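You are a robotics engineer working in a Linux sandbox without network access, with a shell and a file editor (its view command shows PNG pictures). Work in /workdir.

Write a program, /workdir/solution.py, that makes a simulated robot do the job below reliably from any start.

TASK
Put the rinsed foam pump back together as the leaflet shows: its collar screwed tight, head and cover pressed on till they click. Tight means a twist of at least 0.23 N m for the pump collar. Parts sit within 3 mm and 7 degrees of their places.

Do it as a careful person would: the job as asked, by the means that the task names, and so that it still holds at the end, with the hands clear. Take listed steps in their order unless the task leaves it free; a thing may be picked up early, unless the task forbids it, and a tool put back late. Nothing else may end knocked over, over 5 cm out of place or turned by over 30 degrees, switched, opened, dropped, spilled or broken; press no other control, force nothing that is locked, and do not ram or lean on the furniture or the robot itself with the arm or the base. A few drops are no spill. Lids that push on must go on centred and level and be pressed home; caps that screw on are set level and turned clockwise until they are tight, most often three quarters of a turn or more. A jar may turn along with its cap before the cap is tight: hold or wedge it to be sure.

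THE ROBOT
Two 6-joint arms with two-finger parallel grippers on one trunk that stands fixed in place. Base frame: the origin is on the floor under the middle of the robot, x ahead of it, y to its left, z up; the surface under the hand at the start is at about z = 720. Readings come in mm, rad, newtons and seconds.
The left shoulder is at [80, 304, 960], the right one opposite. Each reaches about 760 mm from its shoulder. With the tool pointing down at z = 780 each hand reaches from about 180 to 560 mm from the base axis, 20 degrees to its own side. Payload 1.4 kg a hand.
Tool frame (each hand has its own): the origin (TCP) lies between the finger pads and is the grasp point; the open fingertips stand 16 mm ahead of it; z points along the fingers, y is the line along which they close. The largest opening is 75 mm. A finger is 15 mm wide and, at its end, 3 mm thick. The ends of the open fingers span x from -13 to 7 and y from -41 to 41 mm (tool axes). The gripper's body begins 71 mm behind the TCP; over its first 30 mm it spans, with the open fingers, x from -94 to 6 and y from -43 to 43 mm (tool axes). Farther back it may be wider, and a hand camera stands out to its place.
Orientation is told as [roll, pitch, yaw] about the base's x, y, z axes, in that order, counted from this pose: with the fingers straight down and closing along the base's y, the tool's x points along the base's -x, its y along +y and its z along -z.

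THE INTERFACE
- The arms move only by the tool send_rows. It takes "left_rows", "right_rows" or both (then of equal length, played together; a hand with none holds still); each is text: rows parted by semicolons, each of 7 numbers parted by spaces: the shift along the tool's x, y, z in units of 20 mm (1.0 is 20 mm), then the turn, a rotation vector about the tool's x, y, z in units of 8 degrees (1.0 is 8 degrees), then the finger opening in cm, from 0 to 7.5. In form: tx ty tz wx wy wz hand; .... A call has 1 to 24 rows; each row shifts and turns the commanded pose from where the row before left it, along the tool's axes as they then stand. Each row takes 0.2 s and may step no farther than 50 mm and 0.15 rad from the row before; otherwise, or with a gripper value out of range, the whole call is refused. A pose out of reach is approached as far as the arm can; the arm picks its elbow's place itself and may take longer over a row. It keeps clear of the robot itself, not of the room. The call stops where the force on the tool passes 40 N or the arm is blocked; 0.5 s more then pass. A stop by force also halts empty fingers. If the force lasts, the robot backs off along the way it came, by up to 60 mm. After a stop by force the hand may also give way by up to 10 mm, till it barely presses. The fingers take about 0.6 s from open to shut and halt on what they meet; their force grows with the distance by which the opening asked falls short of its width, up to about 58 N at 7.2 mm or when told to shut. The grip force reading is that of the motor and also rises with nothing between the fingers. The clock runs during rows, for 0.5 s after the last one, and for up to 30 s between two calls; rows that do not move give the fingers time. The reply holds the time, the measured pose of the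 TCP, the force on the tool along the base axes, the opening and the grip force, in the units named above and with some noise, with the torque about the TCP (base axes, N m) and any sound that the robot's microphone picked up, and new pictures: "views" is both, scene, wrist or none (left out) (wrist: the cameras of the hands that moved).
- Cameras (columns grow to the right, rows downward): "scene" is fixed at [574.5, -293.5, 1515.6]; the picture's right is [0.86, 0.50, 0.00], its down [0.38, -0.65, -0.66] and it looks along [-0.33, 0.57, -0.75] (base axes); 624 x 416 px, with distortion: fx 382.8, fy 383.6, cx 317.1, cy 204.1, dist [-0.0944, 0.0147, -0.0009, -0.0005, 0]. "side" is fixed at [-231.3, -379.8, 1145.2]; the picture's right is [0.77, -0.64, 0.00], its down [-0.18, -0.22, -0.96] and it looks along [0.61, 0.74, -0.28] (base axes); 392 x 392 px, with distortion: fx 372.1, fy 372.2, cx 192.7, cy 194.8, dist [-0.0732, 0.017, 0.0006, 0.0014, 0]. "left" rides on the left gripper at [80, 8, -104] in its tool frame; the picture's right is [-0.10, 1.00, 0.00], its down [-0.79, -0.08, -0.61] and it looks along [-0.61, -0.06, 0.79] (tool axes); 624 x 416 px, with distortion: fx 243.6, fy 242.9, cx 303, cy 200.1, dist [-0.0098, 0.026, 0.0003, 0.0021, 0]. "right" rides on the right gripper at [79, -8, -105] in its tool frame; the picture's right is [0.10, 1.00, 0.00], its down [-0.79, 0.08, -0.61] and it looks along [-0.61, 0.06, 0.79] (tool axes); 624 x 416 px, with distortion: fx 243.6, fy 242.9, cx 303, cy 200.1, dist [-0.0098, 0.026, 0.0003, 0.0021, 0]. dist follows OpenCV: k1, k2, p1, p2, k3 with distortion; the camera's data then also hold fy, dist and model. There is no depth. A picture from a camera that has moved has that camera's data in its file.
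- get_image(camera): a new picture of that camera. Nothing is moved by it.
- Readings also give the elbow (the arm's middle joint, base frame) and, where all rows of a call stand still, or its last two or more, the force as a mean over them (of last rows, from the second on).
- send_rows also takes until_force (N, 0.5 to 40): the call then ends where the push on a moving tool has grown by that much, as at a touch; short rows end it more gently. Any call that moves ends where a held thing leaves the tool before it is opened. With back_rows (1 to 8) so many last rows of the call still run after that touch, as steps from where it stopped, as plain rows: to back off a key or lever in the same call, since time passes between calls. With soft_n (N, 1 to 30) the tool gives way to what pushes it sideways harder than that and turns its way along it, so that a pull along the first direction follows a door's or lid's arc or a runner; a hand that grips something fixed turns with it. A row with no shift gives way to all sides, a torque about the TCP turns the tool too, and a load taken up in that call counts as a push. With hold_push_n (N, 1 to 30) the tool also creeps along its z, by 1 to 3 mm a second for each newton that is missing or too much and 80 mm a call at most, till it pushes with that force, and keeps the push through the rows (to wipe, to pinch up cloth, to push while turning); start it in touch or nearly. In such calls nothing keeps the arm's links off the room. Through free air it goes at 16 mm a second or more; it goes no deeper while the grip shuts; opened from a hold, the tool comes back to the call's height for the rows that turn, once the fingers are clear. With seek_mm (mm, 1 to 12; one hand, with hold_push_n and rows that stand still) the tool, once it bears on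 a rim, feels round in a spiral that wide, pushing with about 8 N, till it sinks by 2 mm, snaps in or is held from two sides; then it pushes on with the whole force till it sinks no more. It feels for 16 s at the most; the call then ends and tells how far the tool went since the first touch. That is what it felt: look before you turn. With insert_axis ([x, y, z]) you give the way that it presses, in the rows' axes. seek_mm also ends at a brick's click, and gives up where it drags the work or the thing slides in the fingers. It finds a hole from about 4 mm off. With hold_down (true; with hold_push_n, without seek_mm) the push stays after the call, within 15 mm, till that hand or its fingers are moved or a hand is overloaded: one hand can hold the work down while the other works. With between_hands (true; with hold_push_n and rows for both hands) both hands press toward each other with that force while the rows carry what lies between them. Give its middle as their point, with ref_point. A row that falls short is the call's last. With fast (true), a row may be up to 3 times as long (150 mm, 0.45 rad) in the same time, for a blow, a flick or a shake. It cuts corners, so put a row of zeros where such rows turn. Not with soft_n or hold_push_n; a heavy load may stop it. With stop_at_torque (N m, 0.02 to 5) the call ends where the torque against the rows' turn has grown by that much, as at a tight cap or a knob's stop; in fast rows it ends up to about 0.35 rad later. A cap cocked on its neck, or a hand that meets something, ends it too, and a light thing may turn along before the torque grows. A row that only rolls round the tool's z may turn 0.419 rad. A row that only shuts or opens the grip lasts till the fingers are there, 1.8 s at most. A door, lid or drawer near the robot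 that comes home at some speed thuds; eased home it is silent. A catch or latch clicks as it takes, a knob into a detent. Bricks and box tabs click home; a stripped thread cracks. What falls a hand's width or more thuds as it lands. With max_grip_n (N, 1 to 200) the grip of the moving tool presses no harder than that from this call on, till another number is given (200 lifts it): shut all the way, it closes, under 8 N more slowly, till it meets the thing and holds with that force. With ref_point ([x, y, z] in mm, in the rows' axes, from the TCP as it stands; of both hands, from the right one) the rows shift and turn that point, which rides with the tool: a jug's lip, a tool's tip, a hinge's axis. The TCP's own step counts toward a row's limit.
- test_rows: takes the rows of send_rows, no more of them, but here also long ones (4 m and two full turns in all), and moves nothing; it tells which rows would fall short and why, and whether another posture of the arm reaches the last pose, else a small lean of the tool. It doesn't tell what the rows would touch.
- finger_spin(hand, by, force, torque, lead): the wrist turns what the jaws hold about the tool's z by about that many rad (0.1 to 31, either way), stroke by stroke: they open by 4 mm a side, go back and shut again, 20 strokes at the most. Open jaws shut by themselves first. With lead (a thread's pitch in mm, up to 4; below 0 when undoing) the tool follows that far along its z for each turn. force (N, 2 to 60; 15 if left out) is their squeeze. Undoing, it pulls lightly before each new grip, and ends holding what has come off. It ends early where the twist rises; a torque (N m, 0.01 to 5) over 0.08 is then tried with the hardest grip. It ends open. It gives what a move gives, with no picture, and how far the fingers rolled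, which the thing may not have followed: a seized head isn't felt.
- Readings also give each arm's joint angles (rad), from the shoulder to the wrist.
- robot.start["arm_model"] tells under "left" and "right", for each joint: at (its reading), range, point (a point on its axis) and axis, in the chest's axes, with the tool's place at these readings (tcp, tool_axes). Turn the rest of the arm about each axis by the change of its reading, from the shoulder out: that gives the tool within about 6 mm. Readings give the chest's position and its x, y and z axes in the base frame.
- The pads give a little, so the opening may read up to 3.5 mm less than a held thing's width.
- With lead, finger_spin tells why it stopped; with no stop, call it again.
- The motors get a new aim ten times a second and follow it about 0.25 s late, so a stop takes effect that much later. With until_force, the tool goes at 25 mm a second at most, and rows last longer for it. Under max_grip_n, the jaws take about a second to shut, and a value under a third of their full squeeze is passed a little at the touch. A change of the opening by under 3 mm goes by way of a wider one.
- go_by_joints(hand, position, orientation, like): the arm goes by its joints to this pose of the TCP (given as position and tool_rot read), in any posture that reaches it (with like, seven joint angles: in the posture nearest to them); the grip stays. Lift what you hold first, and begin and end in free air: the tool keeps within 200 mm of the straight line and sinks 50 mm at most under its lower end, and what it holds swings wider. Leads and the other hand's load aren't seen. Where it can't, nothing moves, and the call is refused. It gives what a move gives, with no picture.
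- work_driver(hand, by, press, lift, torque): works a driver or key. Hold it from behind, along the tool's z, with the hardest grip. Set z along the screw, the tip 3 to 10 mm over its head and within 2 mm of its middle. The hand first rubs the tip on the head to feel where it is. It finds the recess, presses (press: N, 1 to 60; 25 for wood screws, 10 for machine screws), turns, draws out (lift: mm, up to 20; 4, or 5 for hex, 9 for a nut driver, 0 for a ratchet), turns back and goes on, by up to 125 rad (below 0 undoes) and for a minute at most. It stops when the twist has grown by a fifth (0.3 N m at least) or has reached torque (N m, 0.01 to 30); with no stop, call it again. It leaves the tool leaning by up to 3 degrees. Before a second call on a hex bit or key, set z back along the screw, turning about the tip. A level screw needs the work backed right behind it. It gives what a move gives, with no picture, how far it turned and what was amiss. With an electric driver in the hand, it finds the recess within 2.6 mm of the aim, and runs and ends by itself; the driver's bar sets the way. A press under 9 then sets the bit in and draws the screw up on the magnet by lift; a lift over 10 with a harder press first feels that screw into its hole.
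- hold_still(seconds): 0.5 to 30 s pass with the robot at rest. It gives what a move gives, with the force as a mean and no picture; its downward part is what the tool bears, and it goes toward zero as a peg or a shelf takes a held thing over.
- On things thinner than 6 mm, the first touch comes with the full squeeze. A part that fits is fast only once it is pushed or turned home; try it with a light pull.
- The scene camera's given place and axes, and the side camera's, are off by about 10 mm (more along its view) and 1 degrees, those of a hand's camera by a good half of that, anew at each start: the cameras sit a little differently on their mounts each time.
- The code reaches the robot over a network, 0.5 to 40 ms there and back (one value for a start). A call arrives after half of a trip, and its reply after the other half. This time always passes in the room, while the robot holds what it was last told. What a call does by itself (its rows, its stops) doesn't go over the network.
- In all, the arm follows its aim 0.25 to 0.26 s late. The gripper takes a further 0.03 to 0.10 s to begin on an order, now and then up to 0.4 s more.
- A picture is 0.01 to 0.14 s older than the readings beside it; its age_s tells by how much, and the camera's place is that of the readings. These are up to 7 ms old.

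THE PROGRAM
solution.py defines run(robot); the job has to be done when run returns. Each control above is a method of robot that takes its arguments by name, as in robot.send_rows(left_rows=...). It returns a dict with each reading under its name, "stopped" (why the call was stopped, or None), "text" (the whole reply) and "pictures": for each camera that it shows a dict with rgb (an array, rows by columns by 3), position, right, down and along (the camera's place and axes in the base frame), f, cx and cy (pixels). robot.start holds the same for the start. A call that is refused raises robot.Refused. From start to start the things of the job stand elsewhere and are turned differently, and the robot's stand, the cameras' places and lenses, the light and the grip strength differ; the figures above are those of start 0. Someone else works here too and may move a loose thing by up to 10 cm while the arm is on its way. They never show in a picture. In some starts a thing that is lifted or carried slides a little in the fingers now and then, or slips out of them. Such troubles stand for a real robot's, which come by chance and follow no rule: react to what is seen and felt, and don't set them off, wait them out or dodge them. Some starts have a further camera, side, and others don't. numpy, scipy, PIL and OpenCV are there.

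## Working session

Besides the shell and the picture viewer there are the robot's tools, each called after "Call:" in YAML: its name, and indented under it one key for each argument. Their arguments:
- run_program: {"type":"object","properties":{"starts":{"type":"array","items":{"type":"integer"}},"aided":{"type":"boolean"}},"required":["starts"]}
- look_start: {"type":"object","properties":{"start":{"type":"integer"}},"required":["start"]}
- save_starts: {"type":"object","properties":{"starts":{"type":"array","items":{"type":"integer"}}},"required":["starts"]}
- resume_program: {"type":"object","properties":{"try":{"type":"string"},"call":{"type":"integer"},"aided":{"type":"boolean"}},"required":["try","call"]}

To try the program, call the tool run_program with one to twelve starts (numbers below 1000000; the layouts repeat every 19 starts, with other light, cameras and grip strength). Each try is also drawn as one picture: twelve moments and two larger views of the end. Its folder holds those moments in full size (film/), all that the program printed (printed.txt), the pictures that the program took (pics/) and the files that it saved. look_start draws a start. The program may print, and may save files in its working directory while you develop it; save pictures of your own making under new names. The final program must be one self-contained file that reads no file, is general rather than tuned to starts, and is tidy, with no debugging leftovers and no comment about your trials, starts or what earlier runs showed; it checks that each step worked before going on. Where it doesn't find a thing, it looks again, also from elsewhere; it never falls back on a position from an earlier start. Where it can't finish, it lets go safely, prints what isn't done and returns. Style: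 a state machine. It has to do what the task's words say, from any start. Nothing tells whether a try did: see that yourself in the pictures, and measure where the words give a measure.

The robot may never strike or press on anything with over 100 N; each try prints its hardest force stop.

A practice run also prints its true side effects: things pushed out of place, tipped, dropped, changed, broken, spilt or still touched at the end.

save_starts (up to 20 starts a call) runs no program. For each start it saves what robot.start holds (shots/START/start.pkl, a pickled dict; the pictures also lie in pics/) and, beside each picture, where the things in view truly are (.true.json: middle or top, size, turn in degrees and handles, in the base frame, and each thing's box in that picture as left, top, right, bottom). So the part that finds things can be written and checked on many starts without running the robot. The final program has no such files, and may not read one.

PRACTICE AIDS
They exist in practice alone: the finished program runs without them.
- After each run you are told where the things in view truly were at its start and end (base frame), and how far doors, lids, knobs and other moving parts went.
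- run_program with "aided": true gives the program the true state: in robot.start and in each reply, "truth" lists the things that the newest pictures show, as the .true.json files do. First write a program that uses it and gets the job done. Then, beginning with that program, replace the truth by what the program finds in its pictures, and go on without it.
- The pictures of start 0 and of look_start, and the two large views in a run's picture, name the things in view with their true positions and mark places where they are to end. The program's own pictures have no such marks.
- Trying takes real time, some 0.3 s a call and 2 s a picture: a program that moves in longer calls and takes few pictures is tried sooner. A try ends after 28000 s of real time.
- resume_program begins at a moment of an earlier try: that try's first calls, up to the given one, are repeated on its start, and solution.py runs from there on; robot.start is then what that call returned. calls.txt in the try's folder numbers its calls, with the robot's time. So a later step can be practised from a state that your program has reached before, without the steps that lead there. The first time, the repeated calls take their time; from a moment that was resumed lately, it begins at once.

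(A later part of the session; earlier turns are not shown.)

View /tmp/a.png

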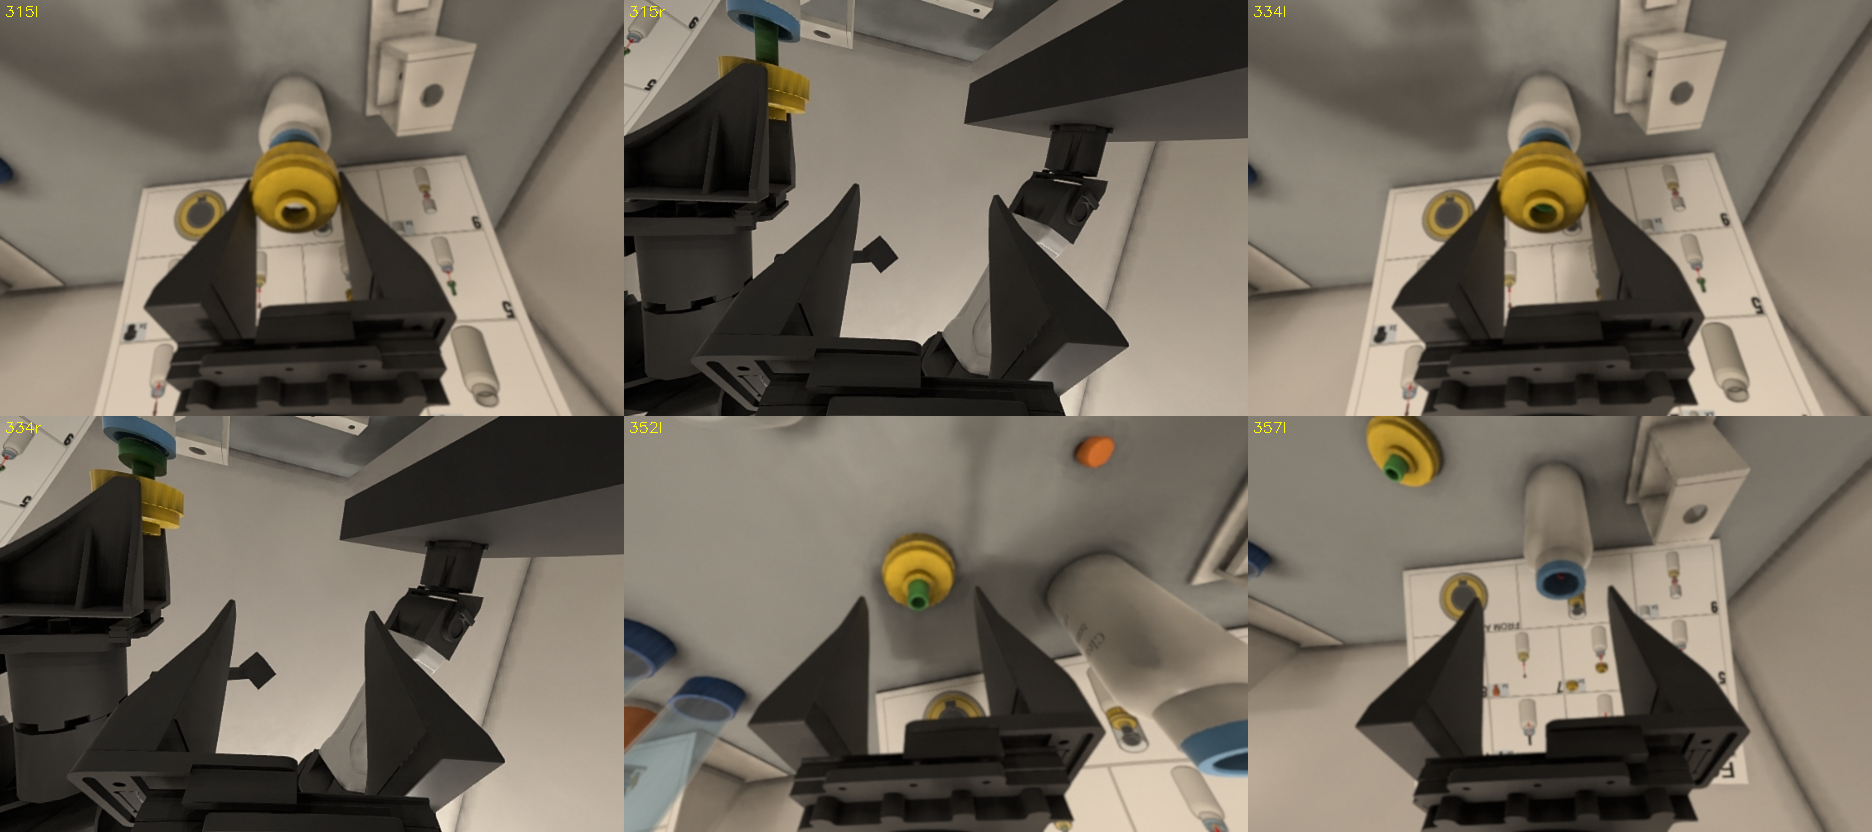

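View /tmp/b.png

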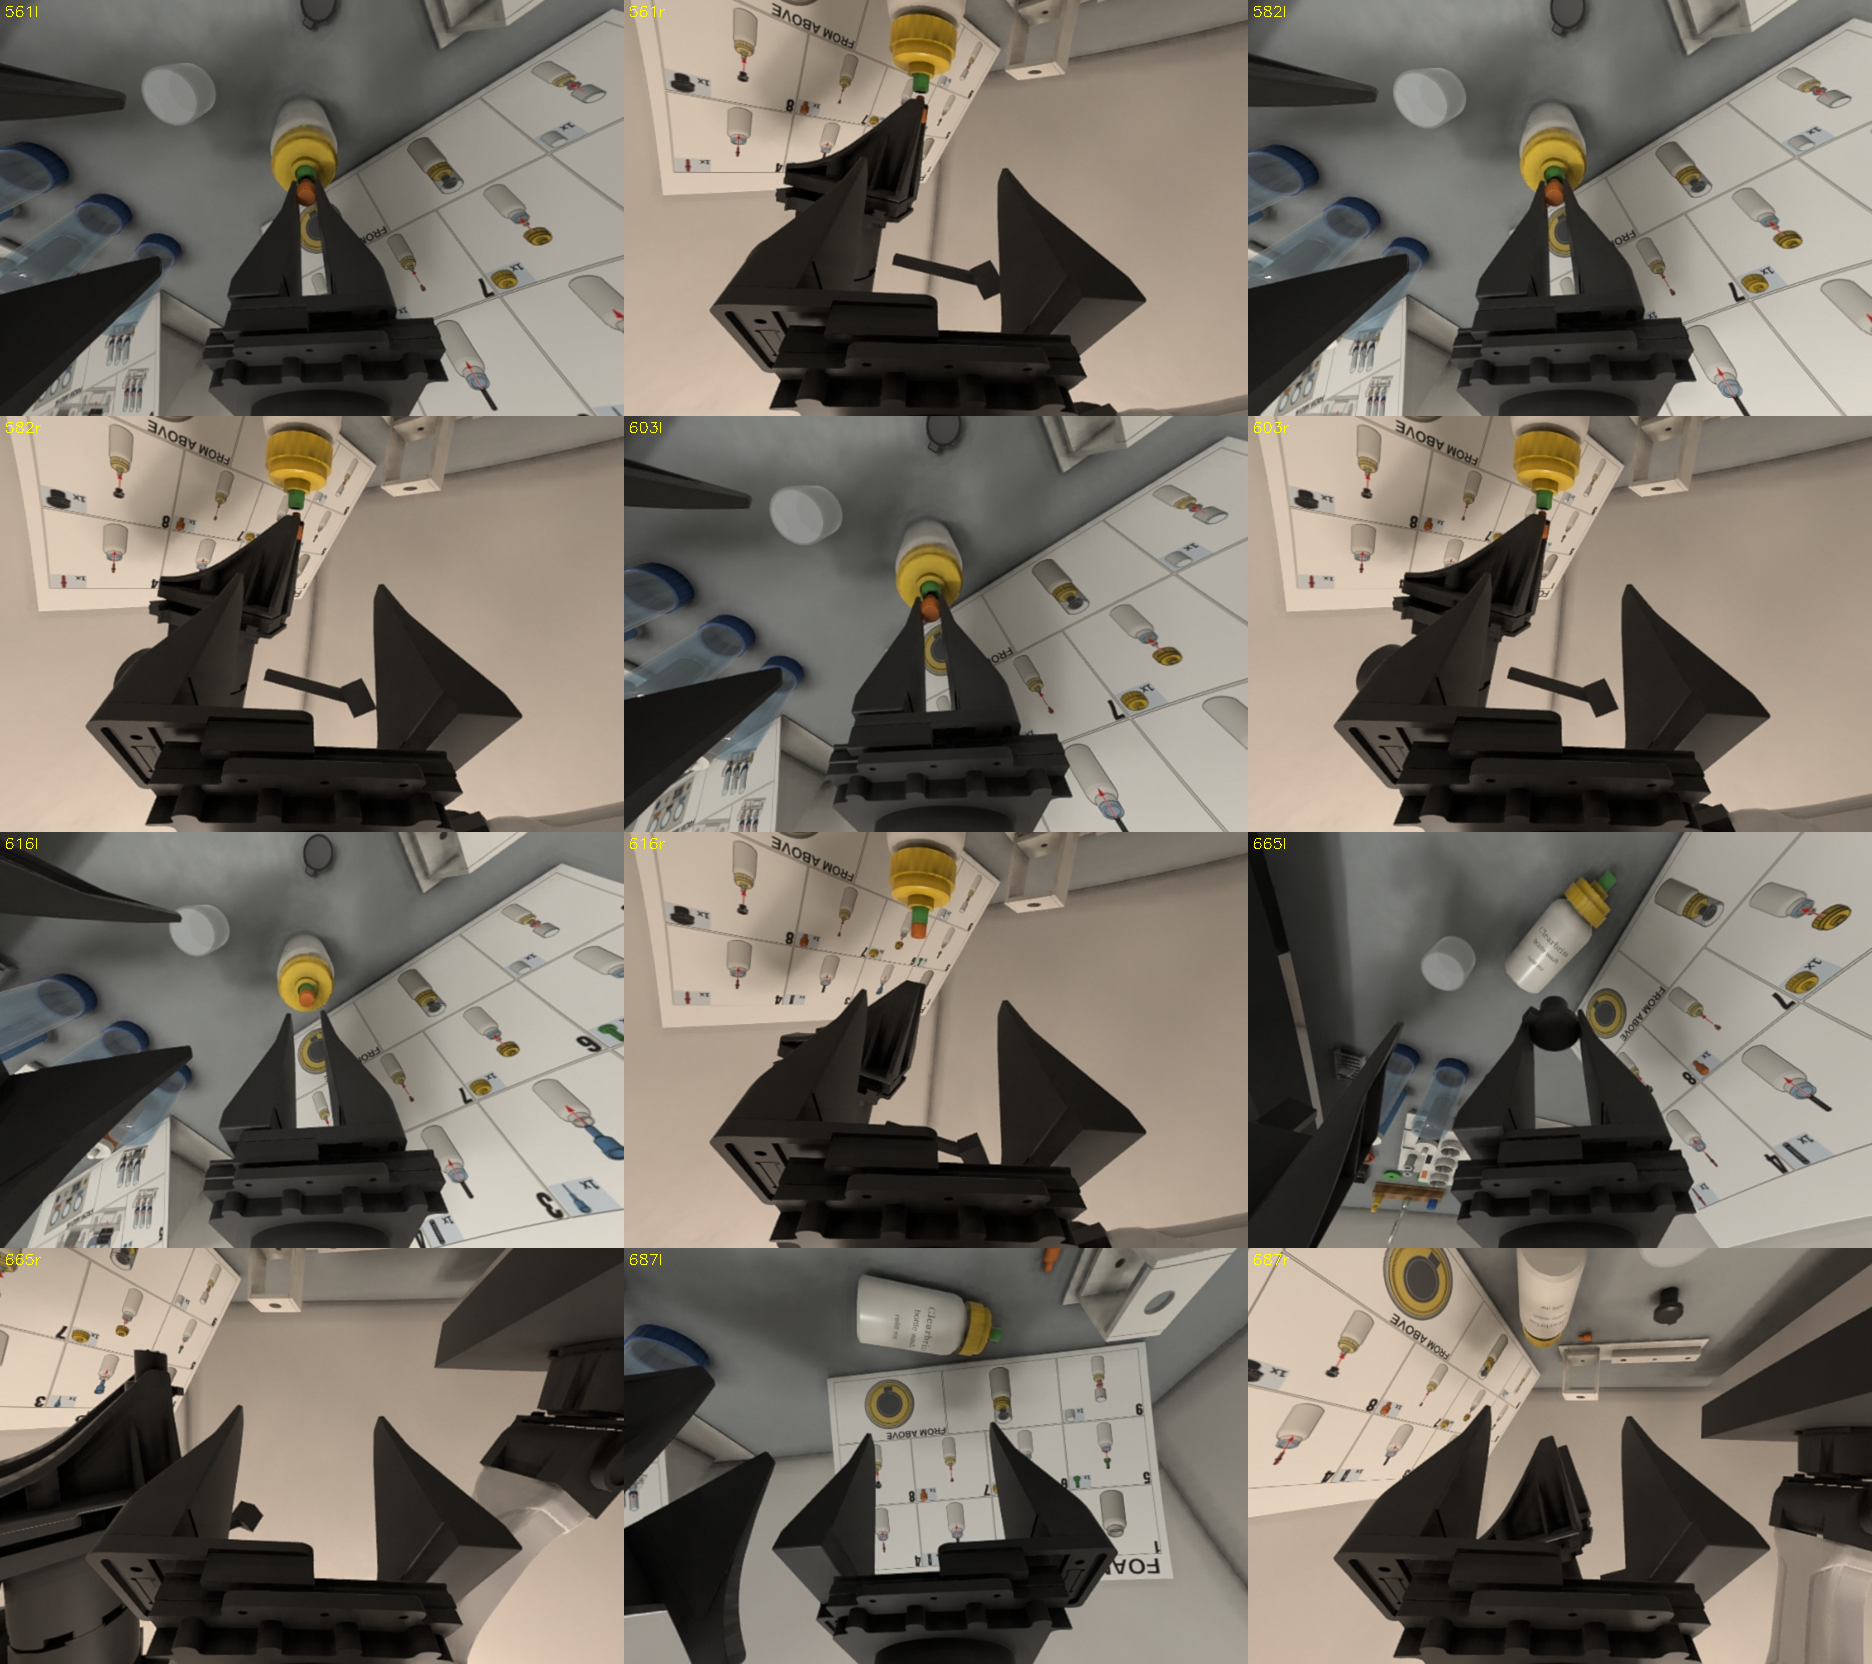

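View /tmp/c.png

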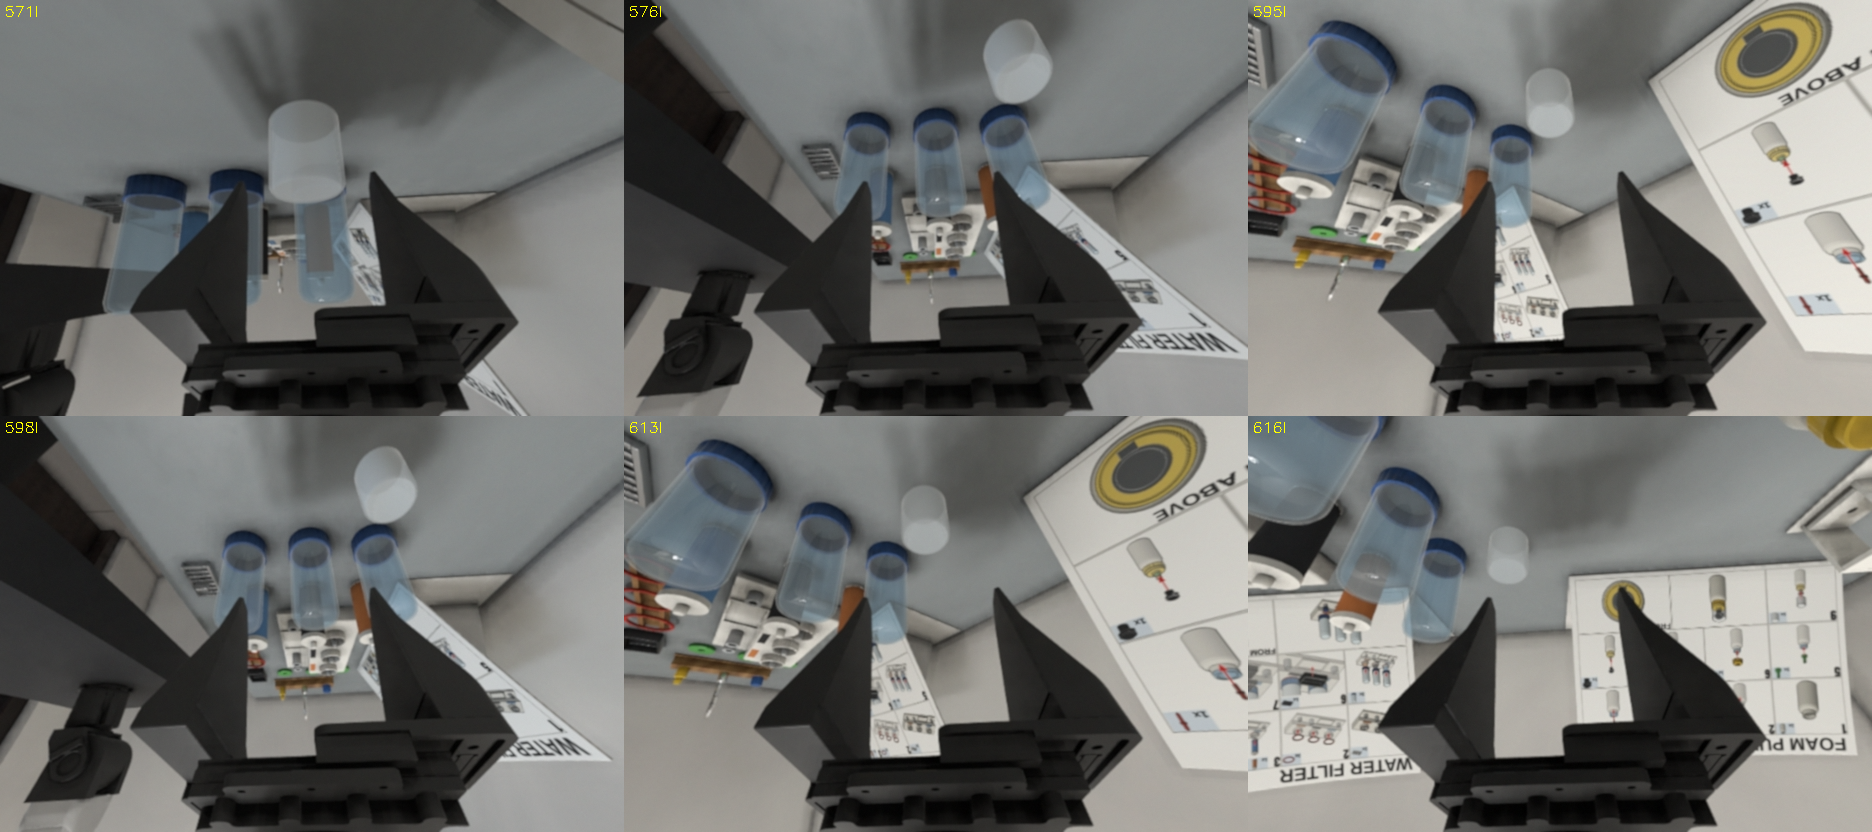

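```bash
cd /workdir/dev; ls; ls src; cat ed.py; cat build.sh; wc -l src/*; cat src/7_job.py
```

```text
E.pkl
__pycache__
arm.py
base.py
both.sh
build.sh
cache.py
crop.py
devrun.py
drops.py
dumps.py
e1.py
e2.py
ed.py
ends.py
errfit.py
errfit2.py
errs.pkl
errs.py
exp_hold.py
fallback_042.py
final.py
final_053.py
final_065.py
fing.pkl
fingers.py
lg.sh
lint.py
logrobot.py
mont.py
ov.py
phys.py
pics.py
pump.py
pump_old.py
reach.py
resume.py
show.py
src
src_v1
src_v10
src_v11
src_v12
src_v2
src_v3
src_v4
src_v5
src_v6
src_v7
src_v8
src_v9
surveys
t1.py
t_al.py
t_body.py
t_body2.py
t_cage.py
t_caught.py
t_cmp.py
t_col.py
t_cov.py
t_dry.py
t_dry2.py
t_fine.py
t_fine2.py
t_fine3.py
t_flip.py
t_grip.py
t_head.py
t_hold.py
t_holder.py
t_hunt.py
t_loc.py
t_look.py
t_mc.py
t_mem.py
t_neck.py
t_ortho.py
t_pale.py
t_pick.py
t_plan.py
t_rot.py
t_scene.py
t_spr.py
t_spr2.py
t_study.py
t_survey.py
t_sv.py
t_sv2.py
t_tilt.py
t_tint.py
t_top.py
t_v.py
truth.py
vis.py
wrapper.py
wrapper_forced.py
1_geometry.py
2_parts.py
3_vision.py
4_room.py
5_arm.py
6_plans.py
7_job.py
def sub(p,*pairs):
    p='/workdir/dev/src/'+p; s=open(p).read()
    for a,b in pairs:
        assert s.count(a)==1,(a,s.count(a)); s=s.replace(a,b)
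    open(p,'w').write(s)
def between(p,a,b,new):
    p='/workdir/dev/src/'+p; s=open(p).read(); assert s.count(a)==1,(a,s.count(a)); i=s.index(a); j=s.index(b,i); open(p,'w').write(s[:i]+new+s[j:])
#!/bin/sh
cd /workdir/dev; cat src/[0-9]*.py > pump.py
   205 src/1_geometry.py
   184 src/2_parts.py
   404 src/3_vision.py
   325 src/4_room.py
   257 src/5_arm.py
   338 src/6_plans.py
   848 src/7_job.py
  2561 total
# ---------------------------------------------------------------- the job

# Survey poses: x, y, z, heading, lean and roll.
SURVEY = {
    "right": [(280, 20, 940, 0.2, 0, 0), (330, 30, 950, 0.9, 0.15, 0.3), (380, 130, 990, 1.1, 0.8, 0),
              (350, -50, 940, 1.9, 0, 0), (420, -50, 940, 0.4, 0.2, 0), (300, -120, 950, 0.7, 0.3, -0.3),
              (260, -100, 940, 0.1, -0.2, 0)],
    "left": [(290, 340, 950, 0, 0, 0), (400, 330, 930, 0.3, 0.1, 0), (420, 200, 930, -0.3, 0.15, 0),
             (330, 200, 930, 0.9, 0, 0), (240, 300, 930, -0.1, -0.25, 0.3), (350, 200, 930, -1.7, 0, 0),
             (400, 130, 980, -0.5, 0.6, 0), (340, 40, 950, -0.9, 0.2, -0.3), (260, 120, 930, -0.2, -0.2, 0)]}

# Slopes and lengths of sight lines for a closer look: those preferred, then those that will do.
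FROM_NEAR = ((0.7, 1.0), (190, 240)), ((0.55, 1.0, 1.35), (250, 310))
FROM_AFAR = ((0.95, 1.2), (300, 350)), ((0.85, 1.1), (200, 250)), ((0.55, 0.75), (260, 320))
FROM_ABOVE = ((1.45,), (160, 190)), ((1.35, 1.45), (250, 310))


@dataclass
class Gate:
    """A height of a part's foot at which it can catch on a rim.

    It would with what lies tip mm over its foot, unless that is centred to within so many mm. The
    part is measured against the rim while its foot is still lead mm higher.
    """
    level: float
    within: float = 0.45
    tip: float = 0.0
    lead: float = 5.0


@dataclass
class Joint:
    """How a part goes onto the pump. Heights are those of its foot over the table.

    Past its last gate, the part is guided: it may be let go up to slack mm over its seat.
    """
    receiver: Kind
    hover: float
    gates: tuple
    slack: float = 7.0
    snaps: bool = False


JOINTS = {BARREL: Joint(BOTTLE, 140, (Gate(36, 0.8, tip=82),)),
          SPRING: Joint(BARREL, 146, (Gate(126, 2.0),)),
          PIN: Joint(BARREL, 146, (Gate(98, 0.8, lead=33),)),
          PISTON: Joint(BARREL, 146, (Gate(126),)),
          COLLAR: Joint(PISTON, 172, (Gate(127.2, tip=20.5, lead=24),), slack=7.5),
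          MESH: Joint(PISTON, 166, (Gate(147.7),)),
          HEAD: Joint(MESH, 176, (Gate(158),), slack=13, snaps=True),
          COVER: Joint(COLLAR, 184, (Gate(166.4, 1.5), Gate(130)), slack=13, snaps=True)}
ON_THREAD, THREAD = 112.0, 9.5
TIGHT, PRESS = 0.45, 13.0
MOST_SETBACKS = 40


class Job:
    """The state machine: each state is a method that returns the next one."""

    def __init__(self, robot):
        self.link = Link(robot)
        self.room = Room(np.array(robot.start["chest position"], float))
        self.arms = [Arm(self.link, self.room, name) for name in ("left", "right")]
        self.arms[0].other, self.arms[1].other = self.arms[::-1]
        self.views = [View(robot.start["pictures"][arm.name], arm) for arm in self.arms]
        self.pump, self.on_bottle, self.last_seen = [], [BOTTLE], {}
        self.surveyed = self.unchecked = self.run_down = self.twisted = self.tight = False
        self.hand, self.goal, self.nozzle, self.hold, self.sights = self.arms[0], None, None, None, []
        self.setbacks, self.jams, self.presses, self.height_error = 0, 0, 0, 0.0

    def run(self):
        state = self.survey
        while state:
            try:
                state = state()
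            except Setback as setback:
                print(f"setback: {setback}")
                self.setbacks += 1
                state = self.recover if self.setbacks < MOST_SETBACKS else self.give_up

    @property
    def kind(self):
        """The part whose turn it is."""
        return next((kind for kind in SEAT if kind not in self.pump), None)

    @property
    def carrier(self):
        return next((arm for arm in self.arms if arm.load), None)

    @property
    def spot(self):
        """Where the pump stands, or last stood."""
        return (self.room.parts[BOTTLE].middle if BOTTLE in self.room.parts else self.last_seen[BOTTLE])[:2]

    def level(self, kind):
        """How high a part's foot should be over the table for now."""
        return ON_THREAD if kind is COLLAR and not self.run_down else SEAT[kind]

    def put_pump(self, xy):
        for kind in self.pump:
            self.room.parts[kind] = standing(kind, xy, self.level(kind))

    def over_pump(self, body):
        return bool(self.pump) and norm(body.middle[:2] - self.spot) < 30 and body.middle[2] > TABLE + 60

    def choose(self):
        """Decides on the next step of the leaflet."""
        self.room.clutter = 0.0
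        if self.carrier and len(self.carrier.load) > 1:
            return self.free_bottle
        if self.pump and BOTTLE not in self.room.parts:
            return self.find_pump
        if self.carrier:
            fits = self.jams < 2 and self.carrier.load[0].kind is self.kind
            return self.put_down if self.goal else self.insert if fits else self.set_aside
        if self.unchecked:
            return self.check
        if COLLAR in self.pump and not self.tight:
            return self.check_collar if self.run_down else self.screw
        kind = self.kind
        if kind is None:
            return self.finish
        body = self.room.parts.get(kind) or self.hunt(kind)
        if kind is BOTTLE and body.upright and self.stands_well(body):
            return self.start_pump
        if (not body.upright or self.hemmed_in(body)) and not self.over_pump(body):
            seen, _ = self.study(body)
            if seen is None:
                self.lose(kind, "is not where it seemed to be")
            self.room.parts[kind] = seen
        return self.fetch

    # ------------------------------------------------------------ finding things

    def survey(self):
        """Looks over the table, calibrates the arms by what they saw, and maps the room."""
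        views = self.views[:2]
        for arm in self.arms:
            arm.grip(0)
        for arm in self.arms[::-1]:
            arm.other.park()
            for *place, heading, lean, roll in SURVEY[arm.name]:
                arm.travel(np.array(place) + 8 * self.setbacks * UP, facing(heading + 0.1 * self.setbacks, lean, roll))
                views += self.link.look(arm)
        bearings = agreeing([bearing(view, body) for view in views for body in coloured_parts(view)], 45)
        if len({kind for _, kind, _, _ in bearings} | {PIN}) < 3 or all(b[1] is not PIN for b in bearings):
            raise Setback("too few parts were seen")
        room = self.room
        room.parts = {kind: as_laid_out(kind, xy) for kind, xy in adjust(self.arms, bearings).items()}
        for view in views:
            view.place(np.zeros(3))
        rightmost = min(body.middle[1] for body in room.parts.values())
        room.blocks.update(holder=find_holder(views, room.parts[PIN]), leaflet=find_leaflet(views),
                           wall=find_wall(views), housings=find_housings(views, rightmost))
        for kind in (BOTTLE, BARREL, COLLAR, PISTON, MESH, HEAD, COVER, SPRING):
            if kind not in room.parts and (body := search(views, room, kind, WORK_AREA)):
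                room.parts[kind] = body
        self.views, self.surveyed = views, True
        return self.choose

    def look_at(self, target, kinds, earlier=(), ranges=None):
        """A picture of a place where some parts may be, from another side than the earlier ones."""
        options = []
        for rises, distances in ranges or (FROM_AFAR if kinds in ((BOTTLE,), (COVER,)) else FROM_NEAR):
            for arm in (arm for arm in self.arms if not arm.load):
                merits, tcps, rots, sights = viewpoints(arm, target, rises, distances, kinds)
                for view in earlier:
                    if view.shows(target) and norm(target - view.eye) < distances[-1] + 90:
                        merits = merits - 3 * np.maximum(sights @ unit(target - view.eye) - 0.5, 0)
                if len(merits):
                    best = merits.argmax()
                    options.append((merits[best] - 0.3 * (arm is not self.hand), arm, tcps[best], rots[best]))
            if options:
                break
        else:
            return []
        _, arm, tcp, rot = max(options, key=lambda option: option[0])
        self.make_way(arm)
        arm.grip(75)
        arm.travel(tcp, rot)
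        view, = self.link.look(arm)
        align(view, self.room.blocks["holder"], target)
        return [view]

    def make_way(self, arm):
        self.hand = arm
        arm.other.park()

    def find(self, views, kind, region, expected=None):
        built = self.pump or self.on_bottle
        top = COLLAR if COLLAR in built else BARREL
        return (kind is BOTTLE and top in built and search_neck(views, top, self.level(top), region)
                or search(views, self.room, kind, region, expected))

    def study(self, body, follow=True):
        """Looks at a part closely from two sides and finds it anew, there or where it has gone meanwhile."""
        views, level = [], TABLE + 100 if body.kind is BOTTLE and body.upright else max(body.middle[2], TABLE + 12)
        for _ in range(2):
            views += self.look_at(np.r_[body.middle[:2], level], (body.kind,), views)
        seen = self.find(views, body.kind, around(body.middle, 40 + body.kind.height / 2), body.middle)
        trace("study", views, body, seen)
        moved = follow and not seen and self.find(views[-1:], body.kind, around(body.middle, 130))
        return self.study(moved, False) if moved else (seen, views)

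    def hunt(self, kind):
        """Looks for a part where it is likeliest and has been looked for least, till it is found."""
        (x0, y0), (x1, y1) = WORK_AREA
        places = grid(np.arange(x0 + 10, x1, 20), np.arange(y0 + 10, y1, 20), [TABLE + 14])
        places = places[[self.room.is_free(place, kind) for place in places]]
        near = self.last_seen.get(kind)
        hope = np.ones(len(places)) if near is None else 0.03 + np.exp(-(norm(places[:, :2] - near[:2]) / 110) ** 2)
        views, counted = [], self.views if near is None else []
        self.room.clutter = max([kind.height if kind.stands else 2 * kind.radius]
                                + [SEAT[part] + part.height for part in self.pump if kind is BOTTLE])
        for _ in range(16):
            for view in counted:
                seen = view.shows(places) & (norm(places - view.eye) < 380) & self.room.in_sight(view.eye, places)
                hope[seen] *= 0.3
            target = places[((cdist(places, places) < 50) @ hope * hope).argmax()]
            counted = self.look_at(target, (kind,), views)
            views += counted
            hope[norm(places - target) < 30] *= 0.5
            region = around(target, 170)
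            body = (self.find(counted, kind, region) or self.find(views, kind, region)) if counted else None
            trace("hunt", views, kind, target, body)
            if body:
                seen, counted = self.study(body)
                if seen:
                    self.room.parts[kind], self.room.clutter = seen, 0.0
                    return seen
                views = list(counted)
                self.room.missed.append((kind, body.middle))
        self.setbacks += MOST_SETBACKS // 4
        self.unchecked, self.room.missed = kind is not BOTTLE, []
        raise Setback(f"the {kind.name} is nowhere to be seen")

    def lose(self, kind, why, doubt=True):
        """Forgets where a part is. One that was to be taken off the pump again is looked for there first."""
        self.unchecked |= self.over_pump(self.room.parts[kind])
        self.last_seen[kind], self.nozzle = self.room.parts.pop(kind).middle, None
        self.room.missed += [(kind, self.last_seen[kind])] * doubt
        raise Setback(f"the {kind.name} {why}")

    def find_pump(self):
        """Looks for the pump. If it has fallen over, only what the collar holds is still on it."""
        for kind in self.pump:
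            self.room.parts.pop(kind, None)
        bottle = self.hunt(BOTTLE)
        if bottle.upright:
            self.put_pump(bottle.middle)
            self.tight &= MESH in self.pump or self.stands_well(bottle)
            self.twisted &= self.tight
            return self.choose
        self.on_bottle, self.pump, self.unchecked = self.pump if self.run_down else [BOTTLE], [], False
        return self.set_aside if self.carrier else self.choose

    def outside(self):
        """The parts of the pump that can be seen from outside."""
        hidden = [SPRING, PIN] + [BARREL] * (COLLAR in self.pump) + [PISTON, MESH] * (HEAD in self.pump)
        return [self.room.parts[kind] for kind in self.pump if kind not in hidden]

    def sight_pump(self, view):
        """Finds the pump anew in a picture of the hand that is over it."""
        pump = self.outside()
        (moved,), (merit,) = likeliest([sightings(view, pump, pump, 18)], [(1,)], [(8, 8, 2)])
        trace("seen", view, pump[-1].moved(moved), pump[-1], merit)
        if merit < 0.6:
            self.lose(BOTTLE, "is not where it was")
        self.put_pump(self.spot + moved[:2])

    def compare(self, arm, extra, spread, reach):
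        """The pump's outside and one more body, measured by both cameras, at the places that this arm reckons with.

        The pump may be reach mm off, and the other body by about spread (in x, y, z and rad). Unless
        the arm holds that body, it is taken to sit on the pump.
        """
        views = own, side = self.link.look(arm, arm.other)
        side.place(arm.other.offset)
< truncated lines 401-641 >
...receiver.kind.name} is no longer seated")
        top = receiver.kind.height
        origin = receiver.at(top) - (SEAT[receiver.kind] + top) * UP
        return origin, swing_onto(held.axis, UP) @ arm.pose()[1], receiver.score

    @staticmethod
    def carry(arm, origin, rot, level):
        """Brings the held part's foot to level over origin."""
        tcp = origin + level * UP - rot @ arm.load[0].at(0)
        if not arm.line(tcp, rot, step=8, until_force=12):
            raise Setback(f"the {arm.load[0].kind.name} met something")
        arm.settle(tcp, rot, 1.5)

    @staticmethod
    def steer(arm, origin, gate, floor):
        """Edges the held part down to floor, passing the gate only when centred. False where it catches."""
        tries = stalls = 0
        while stalls < 4:
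            miss = origin + (gate.level + gate.tip) * UP - arm.held()[0].at(gate.tip)
            if miss[2] > gate.level - floor:
                return True
            sink = 1.8
            if miss[2] < -0.2 and norm(miss[:2]) > gate.within and tries < 8:
                sink, tries = np.clip(-miss[2] - 1.2, -0.5, sink), tries + (miss[2] > -2.5)
            before = arm.pose()[0][2]
            arm.nudge(np.r_[0.8 * miss[:2], -sink])
            stalls = stalls + 1 if sink > 1.5 and before - arm.pose()[0][2] < 0.7 else max(stalls - 1, 0)
            trace("steer", miss, sink, arm.read("ft_force")[2])
            if arm.read("ft_force")[2] > 9:
                break
        return False

    @staticmethod
    def withdraw(arm, origin, gate):
        """Edges a caught part back over its gate, keeping it centred so that it drags nothing along."""
        for _ in range(12):
            miss = origin + (gate.level + gate.tip) * UP - arm.held()[0].at(gate.tip)
            if miss[2] < -5:
                break
            arm.nudge(np.r_[0.8 * miss[:2], 2.5])

    def seat(self, arm, origin, rot, foot, slack):
        """Takes the held part from its last gate down to foot. False where it jams over slack mm above that."""
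        kind = arm.load[0].kind
        if foot > self.level(kind) + 3:
            self.carry(arm, origin, rot, foot + 4)
            self.steer(arm, origin, Gate(foot + 1), foot + 1)
            return True
        tcp = origin + self.level(kind) * UP - rot @ arm.load[0].at(0)
        self.link.snaps = self.presses = 0
        return self.lower(arm, tcp, rot, *((PRESS, 16) if JOINTS[kind].snaps else (5, 2))) < slack

    def insert(self):
        """Centres the held part on the pump and lowers it in."""
        arm = self.hand = self.carrier
        kind, joint, seat = self.kind, JOINTS[self.kind], self.level(self.kind)
        mouth = np.r_[self.spot, TABLE + SEAT[joint.receiver] + joint.receiver.height]
        (last, rot), watch = plan_insertion(arm, standing(kind, self.spot, seat), joint.hover - seat, mouth)
        foot = (last + rot @ arm.load[0].at(0))[2] - TABLE
        if not self.over_pump(arm.held()[0]):
            arm.other.park()
        arm.travel(last + (joint.hover - foot) * UP, rot)
        arm.other.grip(75)
        arm.other.travel(*watch)
        origin, rot, score = self.aim(arm, 13, 0.3)
        if angle_between(arm.held()[0].axis, UP) > 0.08 or kind is BARREL:
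            self.carry(arm, origin, rot, joint.hover - 8)
            origin, rot, score = self.aim(arm, 6)
        for gate in joint.gates:
            for attempt in range(6):
                self.carry(arm, origin, rot, gate.level + gate.lead)
                origin, rot, score = self.aim(arm, 4, (score - 0.4) * (attempt > 0))
                if gate.lead > 8:
                    self.carry(arm, origin, rot, max(gate.level, foot) + 6)
                probe = min(1.6 * gate.within, 1.4) * about(2, 2.4 * attempt)[:, 0] * (attempt > 1)
                slack = joint.slack + 1.5 * attempt
                if (self.steer(arm, origin + probe, gate, max(gate.level - 2.5, foot))
                        and (gate is not joint.gates[-1] or self.seat(arm, origin, rot, foot, slack))):
                    break
                trace("caught")
                self.withdraw(arm, origin, gate)
            else:
                raise Setback(f"the {kind.name} does not go in")
        self.room.parts[kind], self.unchecked = standing(kind, self.spot, seat), True
        arm.error[11] += 0.7 * self.height_error
        self.release(arm)
        return self.check

    def check(self):
        """Sees whether the part just let go sits as it should."""
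        kind, joint = self.kind, JOINTS[self.kind]
        self.room.parts[kind] = standing(kind, self.spot, self.level(kind))
        if kind in (SPRING, PIN):
            seen, high = self.peer(kind), 0.0
            askew = seen and norm(seen.middle[:2] - self.spot) > 4.5
        else:
            seen, high = self.inspect(kind)
            seen = seen if seen.score > (0.53 if kind.clear else 0.35) else None
            askew = seen and angle_between(seen.axis, UP) > 0.09
        if seen and joint.snaps and (high > 2 or not self.link.snaps) and self.presses < 3:
            return self.press
        self.unchecked = False
        if not seen:
            self.room.parts[kind] = standing(kind, self.spot)
            self.lose(kind, "is not on the pump")
        if askew or high > 2 + self.level(kind) - SEAT[kind]:
            sunk = kind.radius_at(0, 5) < joint.receiver.width_at(joint.receiver.height) / 2
            self.room.parts[kind] = replace(seen, floor=TABLE + sunk * (SEAT[joint.receiver] + joint.receiver.height))
            if kind is PISTON and high < 14 and angle_between(seen.axis, UP) > 0.3:
                print("The piston is wedged deep in the barrel; pulling it would tear the pump apart.")
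                return self.give_up
            raise Setback(f"the {kind.name} is not seated")
        self.pump.append(kind)
        self.put_pump(self.spot)
        self.link.snaps = self.presses = 0
        for arm in self.arms:
            arm.barred = []
        return self.choose

    def press(self):
        """Pushes the head or the cover home with the shut fingertips."""
        arm, kind = self.arms[0], self.kind
        self.presses += 1
        self.make_way(arm)
        rot = facing(np.median(stroke_range(arm, self.spot)))
        top = TABLE + SEAT[kind] + kind.height + FINGERTIP
        arm.grip(75)
        arm.travel(np.r_[self.spot, top + 25], rot)
        self.sight_pump(*self.link.look(arm))
        arm.grip(0, 20)
        arm.line(np.r_[self.spot, top + 16], rot, step=5)
        self.lower(arm, np.r_[self.spot, top], rot, PRESS + 2 * self.presses, 18)
        arm.line(np.r_[self.spot, top + 25], rot, step=10)
        arm.grip(75)
        return self.check

    # ------------------------------------------------------------ the collar

    def grip_collar(self, arm, yaw, squeeze, lean=0.0):
        tcp, rot = collar_poses(self.spot, yaw, 0, lean)
        arm.grip(72)
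        arm.travel(tcp - 40 * rot[:, 2], rot)
        self.sight_pump(*self.link.look(arm))
        tcp, rot = collar_poses(self.spot, yaw, 0, lean)
        if not arm.line(tcp, rot, step=8, until_force=12):
            raise Setback("a finger met the pump")
        arm.settle(tcp, rot)
        self.pinch_round(arm, COLLAR, squeeze)

    @staticmethod
    def pinch_round(arm, kind, squeeze):
        arm.grip(0, squeeze)
        trace("gap", arm.gap, 2 * kind.radius)
        if not -7.5 < arm.gap - 2 * kind.radius < 4:
            raise Setback(f"the {kind.name} is not between the fingers")

    def spin(self, angle, push):
        """Turns the collar, clockwise for an angle over 0, stroke by stroke with the pump pressed on the table."""
        arm = self.arms[0]
        self.make_way(arm)
        left = abs(angle)
        while left > 0:
            yaws = stroke_range(arm, self.spot)[::int(np.sign(angle))][:6 + int(left / 0.07)]
            if len(yaws) < 6:
                raise Setback("there is no room to turn the collar")
            self.grip_collar(arm, yaws[0], COLLAR.squeeze)
            for part in np.array_split(yaws[2::2], max(1, len(yaws) // 14)):
                tcp = arm.pose()[0]
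                tcps = np.linspace(tcp, np.r_[self.spot, tcp[2]], len(part) + 1)[1:]
                arm.play(*forward(arm.base, arm.solve(tcps, facing(part)))[:2], hold_push_n=push)
                trace("spun", arm.pose()[0] - np.r_[self.spot, TABLE], arm.read("ft_force"), arm.read("ft_torque")[2])
            self.put_pump(arm.pose()[0])
            self.release(arm, 40)
            left -= abs(yaws[0] - yaws[-1])

    def screw(self):
        """Runs the collar down its thread while the bottle stands on the table."""
        self.spin(THREAD + 1.5, 8)
        self.run_down = True
        self.put_pump(self.spot)
        return self.check_collar

    def check_collar(self):
        """Sees whether the collar has come all the way down, before and after it is twisted tight."""
        if self.inspect(COLLAR)[1] > 1.3:
            return self.unscrew
        self.tight = self.twisted
        return self.choose if self.tight else self.lift_pump

    def unscrew(self):
        """Turns a collar that has gone on askew off its thread, to be set on afresh."""
        self.spin(-THREAD, 2)
        self.run_down = self.twisted = False
        self.put_pump(self.spot)
        self.pump.remove(COLLAR)
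        raise Setback("the collar went on askew")

    def lift_pump(self):
        """Lifts the pump by its collar, to where the other hand has room to hold the bottle."""
        arm = self.arms[0]
        self.make_way(arm)
        hold = self.hold = plan_hold(arm, self.spot)
        if hold is None:
            raise Setback("there is no room to hold the bottle")
        self.grip_collar(arm, hold.first_yaw, 58, hold.lean)
        self.last_seen[BOTTLE] = self.room.parts[BOTTLE].middle
        arm.take([self.room.parts.pop(kind) for kind in self.pump[::-1]])
        tcp, rot = arm.pose()
        arm.line(tcp + hold.lift * UP, rot, step=12)
        arm.travel(*collar_poses(hold.xy, hold.yaw, hold.lift, hold.lean))
        return self.hold_bottle

    def hold_bottle(self):
        arm, hold = self.carrier, self.hold
        holder, pump = arm.other, [body for body in arm.held() if body.kind in (COLLAR, BOTTLE)]
        holder.grip(75)
        holder.travel(pump[-1].at(HOLD_HEIGHT) - HOLD_APPROACH * hold.rot[:, 2], hold.rot)
        view, = self.link.look(holder)
        (moved,), (merit,) = likeliest([sightings(view, pump, pump, 18)], [(1,)], [(6, 6, 6)])
        trace("hold", view, pump[-1].moved(moved), pump[-1], merit)
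        if merit < 0.3:
            raise Setback("the bottle is not seen under the hand")
        tcp = pump[-1].at(HOLD_HEIGHT) + moved - 4 * hold.rot[:, 2]
        if not holder.line(tcp, hold.rot, step=8, until_force=12):
            raise Setback("a finger met the bottle")
        holder.settle(tcp, hold.rot)
        self.pinch_round(holder, BOTTLE, 50)
        return self.tighten

    def tighten(self):
        """Twists the collar against the held bottle till both hands feel that it is tight."""
        arm = self.carrier
        holder = arm.other
        (tcp, rot), (origin, axes) = arm.pose(), holder.pose()
        start = (tcp - origin) @ axes
        for _ in range(12):
            rest, turned = arm.read("ft_torque")[2] - holder.read("ft_torque")[2], 0.0
            while turned < HOLD_TURN and not self.twisted:
                arm.twist(-0.03)
                turned += 0.03
                twist = (arm.read("ft_torque")[2] - holder.read("ft_torque")[2] - rest) / 2
                trace("twist", twist, arm, holder)
                self.twisted = twist > TIGHT
            if self.twisted:
                arm.twist(0.1)
                return self.free_bottle
            arm.grip(62)
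            for _ in range(4):
                arm.twist(turned / 4)
            origin, axes = holder.pose()
            arm.settle(origin + axes @ start, rot)
            trace("regrip", origin + axes @ start - tcp, arm.pose()[0] - tcp)
            self.pinch_round(arm, COLLAR, 58)
        raise Setback("the collar does not get tight")

    def free_bottle(self):
        """Lets go of the bottle, so that the pump can be stood back on the table."""
        arm = self.hand = self.carrier
        holder = arm.other
        arm.grip(0, 58)
        holder.grip(75)
        tcp, rot = holder.pose()
        if norm((tcp - arm.held()[-1].middle)[:2]) < HOLD_APPROACH - 10:
            holder.line(tcp - HOLD_APPROACH * rot[:, 2], rot, step=10)
        holder.park()
        return self.set_aside

    # ------------------------------------------------------------ the end, and mishaps

    def recover(self):
        """Notes what has been dropped and draws the hands clear of whatever they were at."""
        arm = self.carrier
        if arm and len(arm.load) > 1 and arm.holds():
            return self.free_bottle
        fallen = arm.held()[-1] if arm and not arm.holds() else None
        if fallen:
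            self.last_seen[fallen.kind], arm.load = fallen.middle, []
            self.unchecked = fallen.kind is self.kind and self.over_pump(fallen)
        for arm in self.arms:
            tcp, rot = arm.pose()
            free = arm.clearance(np.array([arm.joints(), arm.solve(tcp - 45 * rot[:, 2], rot)]))
            if arm.load:
                self.jams += 1
                self.lift(arm)
            elif (arm is self.hand and tcp[2] < TABLE + 190 or free[0] < 15) and free[1] > min(free[0], 0):
                arm.grip(arm.gap + 14)
                arm.line(tcp - 45 * rot[:, 2], rot, step=8)
        return self.choose if self.surveyed else self.survey

    def park(self):
        for arm in self.arms:
            arm.park()

    def finish(self):
        self.park()
        print("The pump is assembled.")

    def stow(self):
        if self.carrier and self.carrier.holds():
            self.free_bottle()
            self.set_aside()
            self.put_down()

    def let_go(self):
        """Lowers what is still held straight down till it rests, and opens the fingers."""
        if arm := self.carrier:
            tcp, rot = arm.pose()
            if arm.holds():
                self.lower(arm, tcp + (TABLE - arm.held()[-1].balls()[:, 2].min()) * UP, rot, 3, 5)
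            self.release(arm)

    def give_up(self):
        """Sets down what is held, parks the hands, and says what is left."""
        self.room.clutter = 0.0
        for step in (self.stow, self.stow, self.stow, self.let_go, self.park):
            try:
                step()
            except Setback as setback:
                print(f"setback: {setback}")
        left = [f"the {kind.name} is not fitted" for kind in SEAT if kind not in self.pump]
        left += ["the collar is not tight"] * (not self.tight)
        print("Not done:", "; ".join(left) or "the hands are not parked")


def trace(*what):
    pass


def run(robot):
    Job(robot).run()
```

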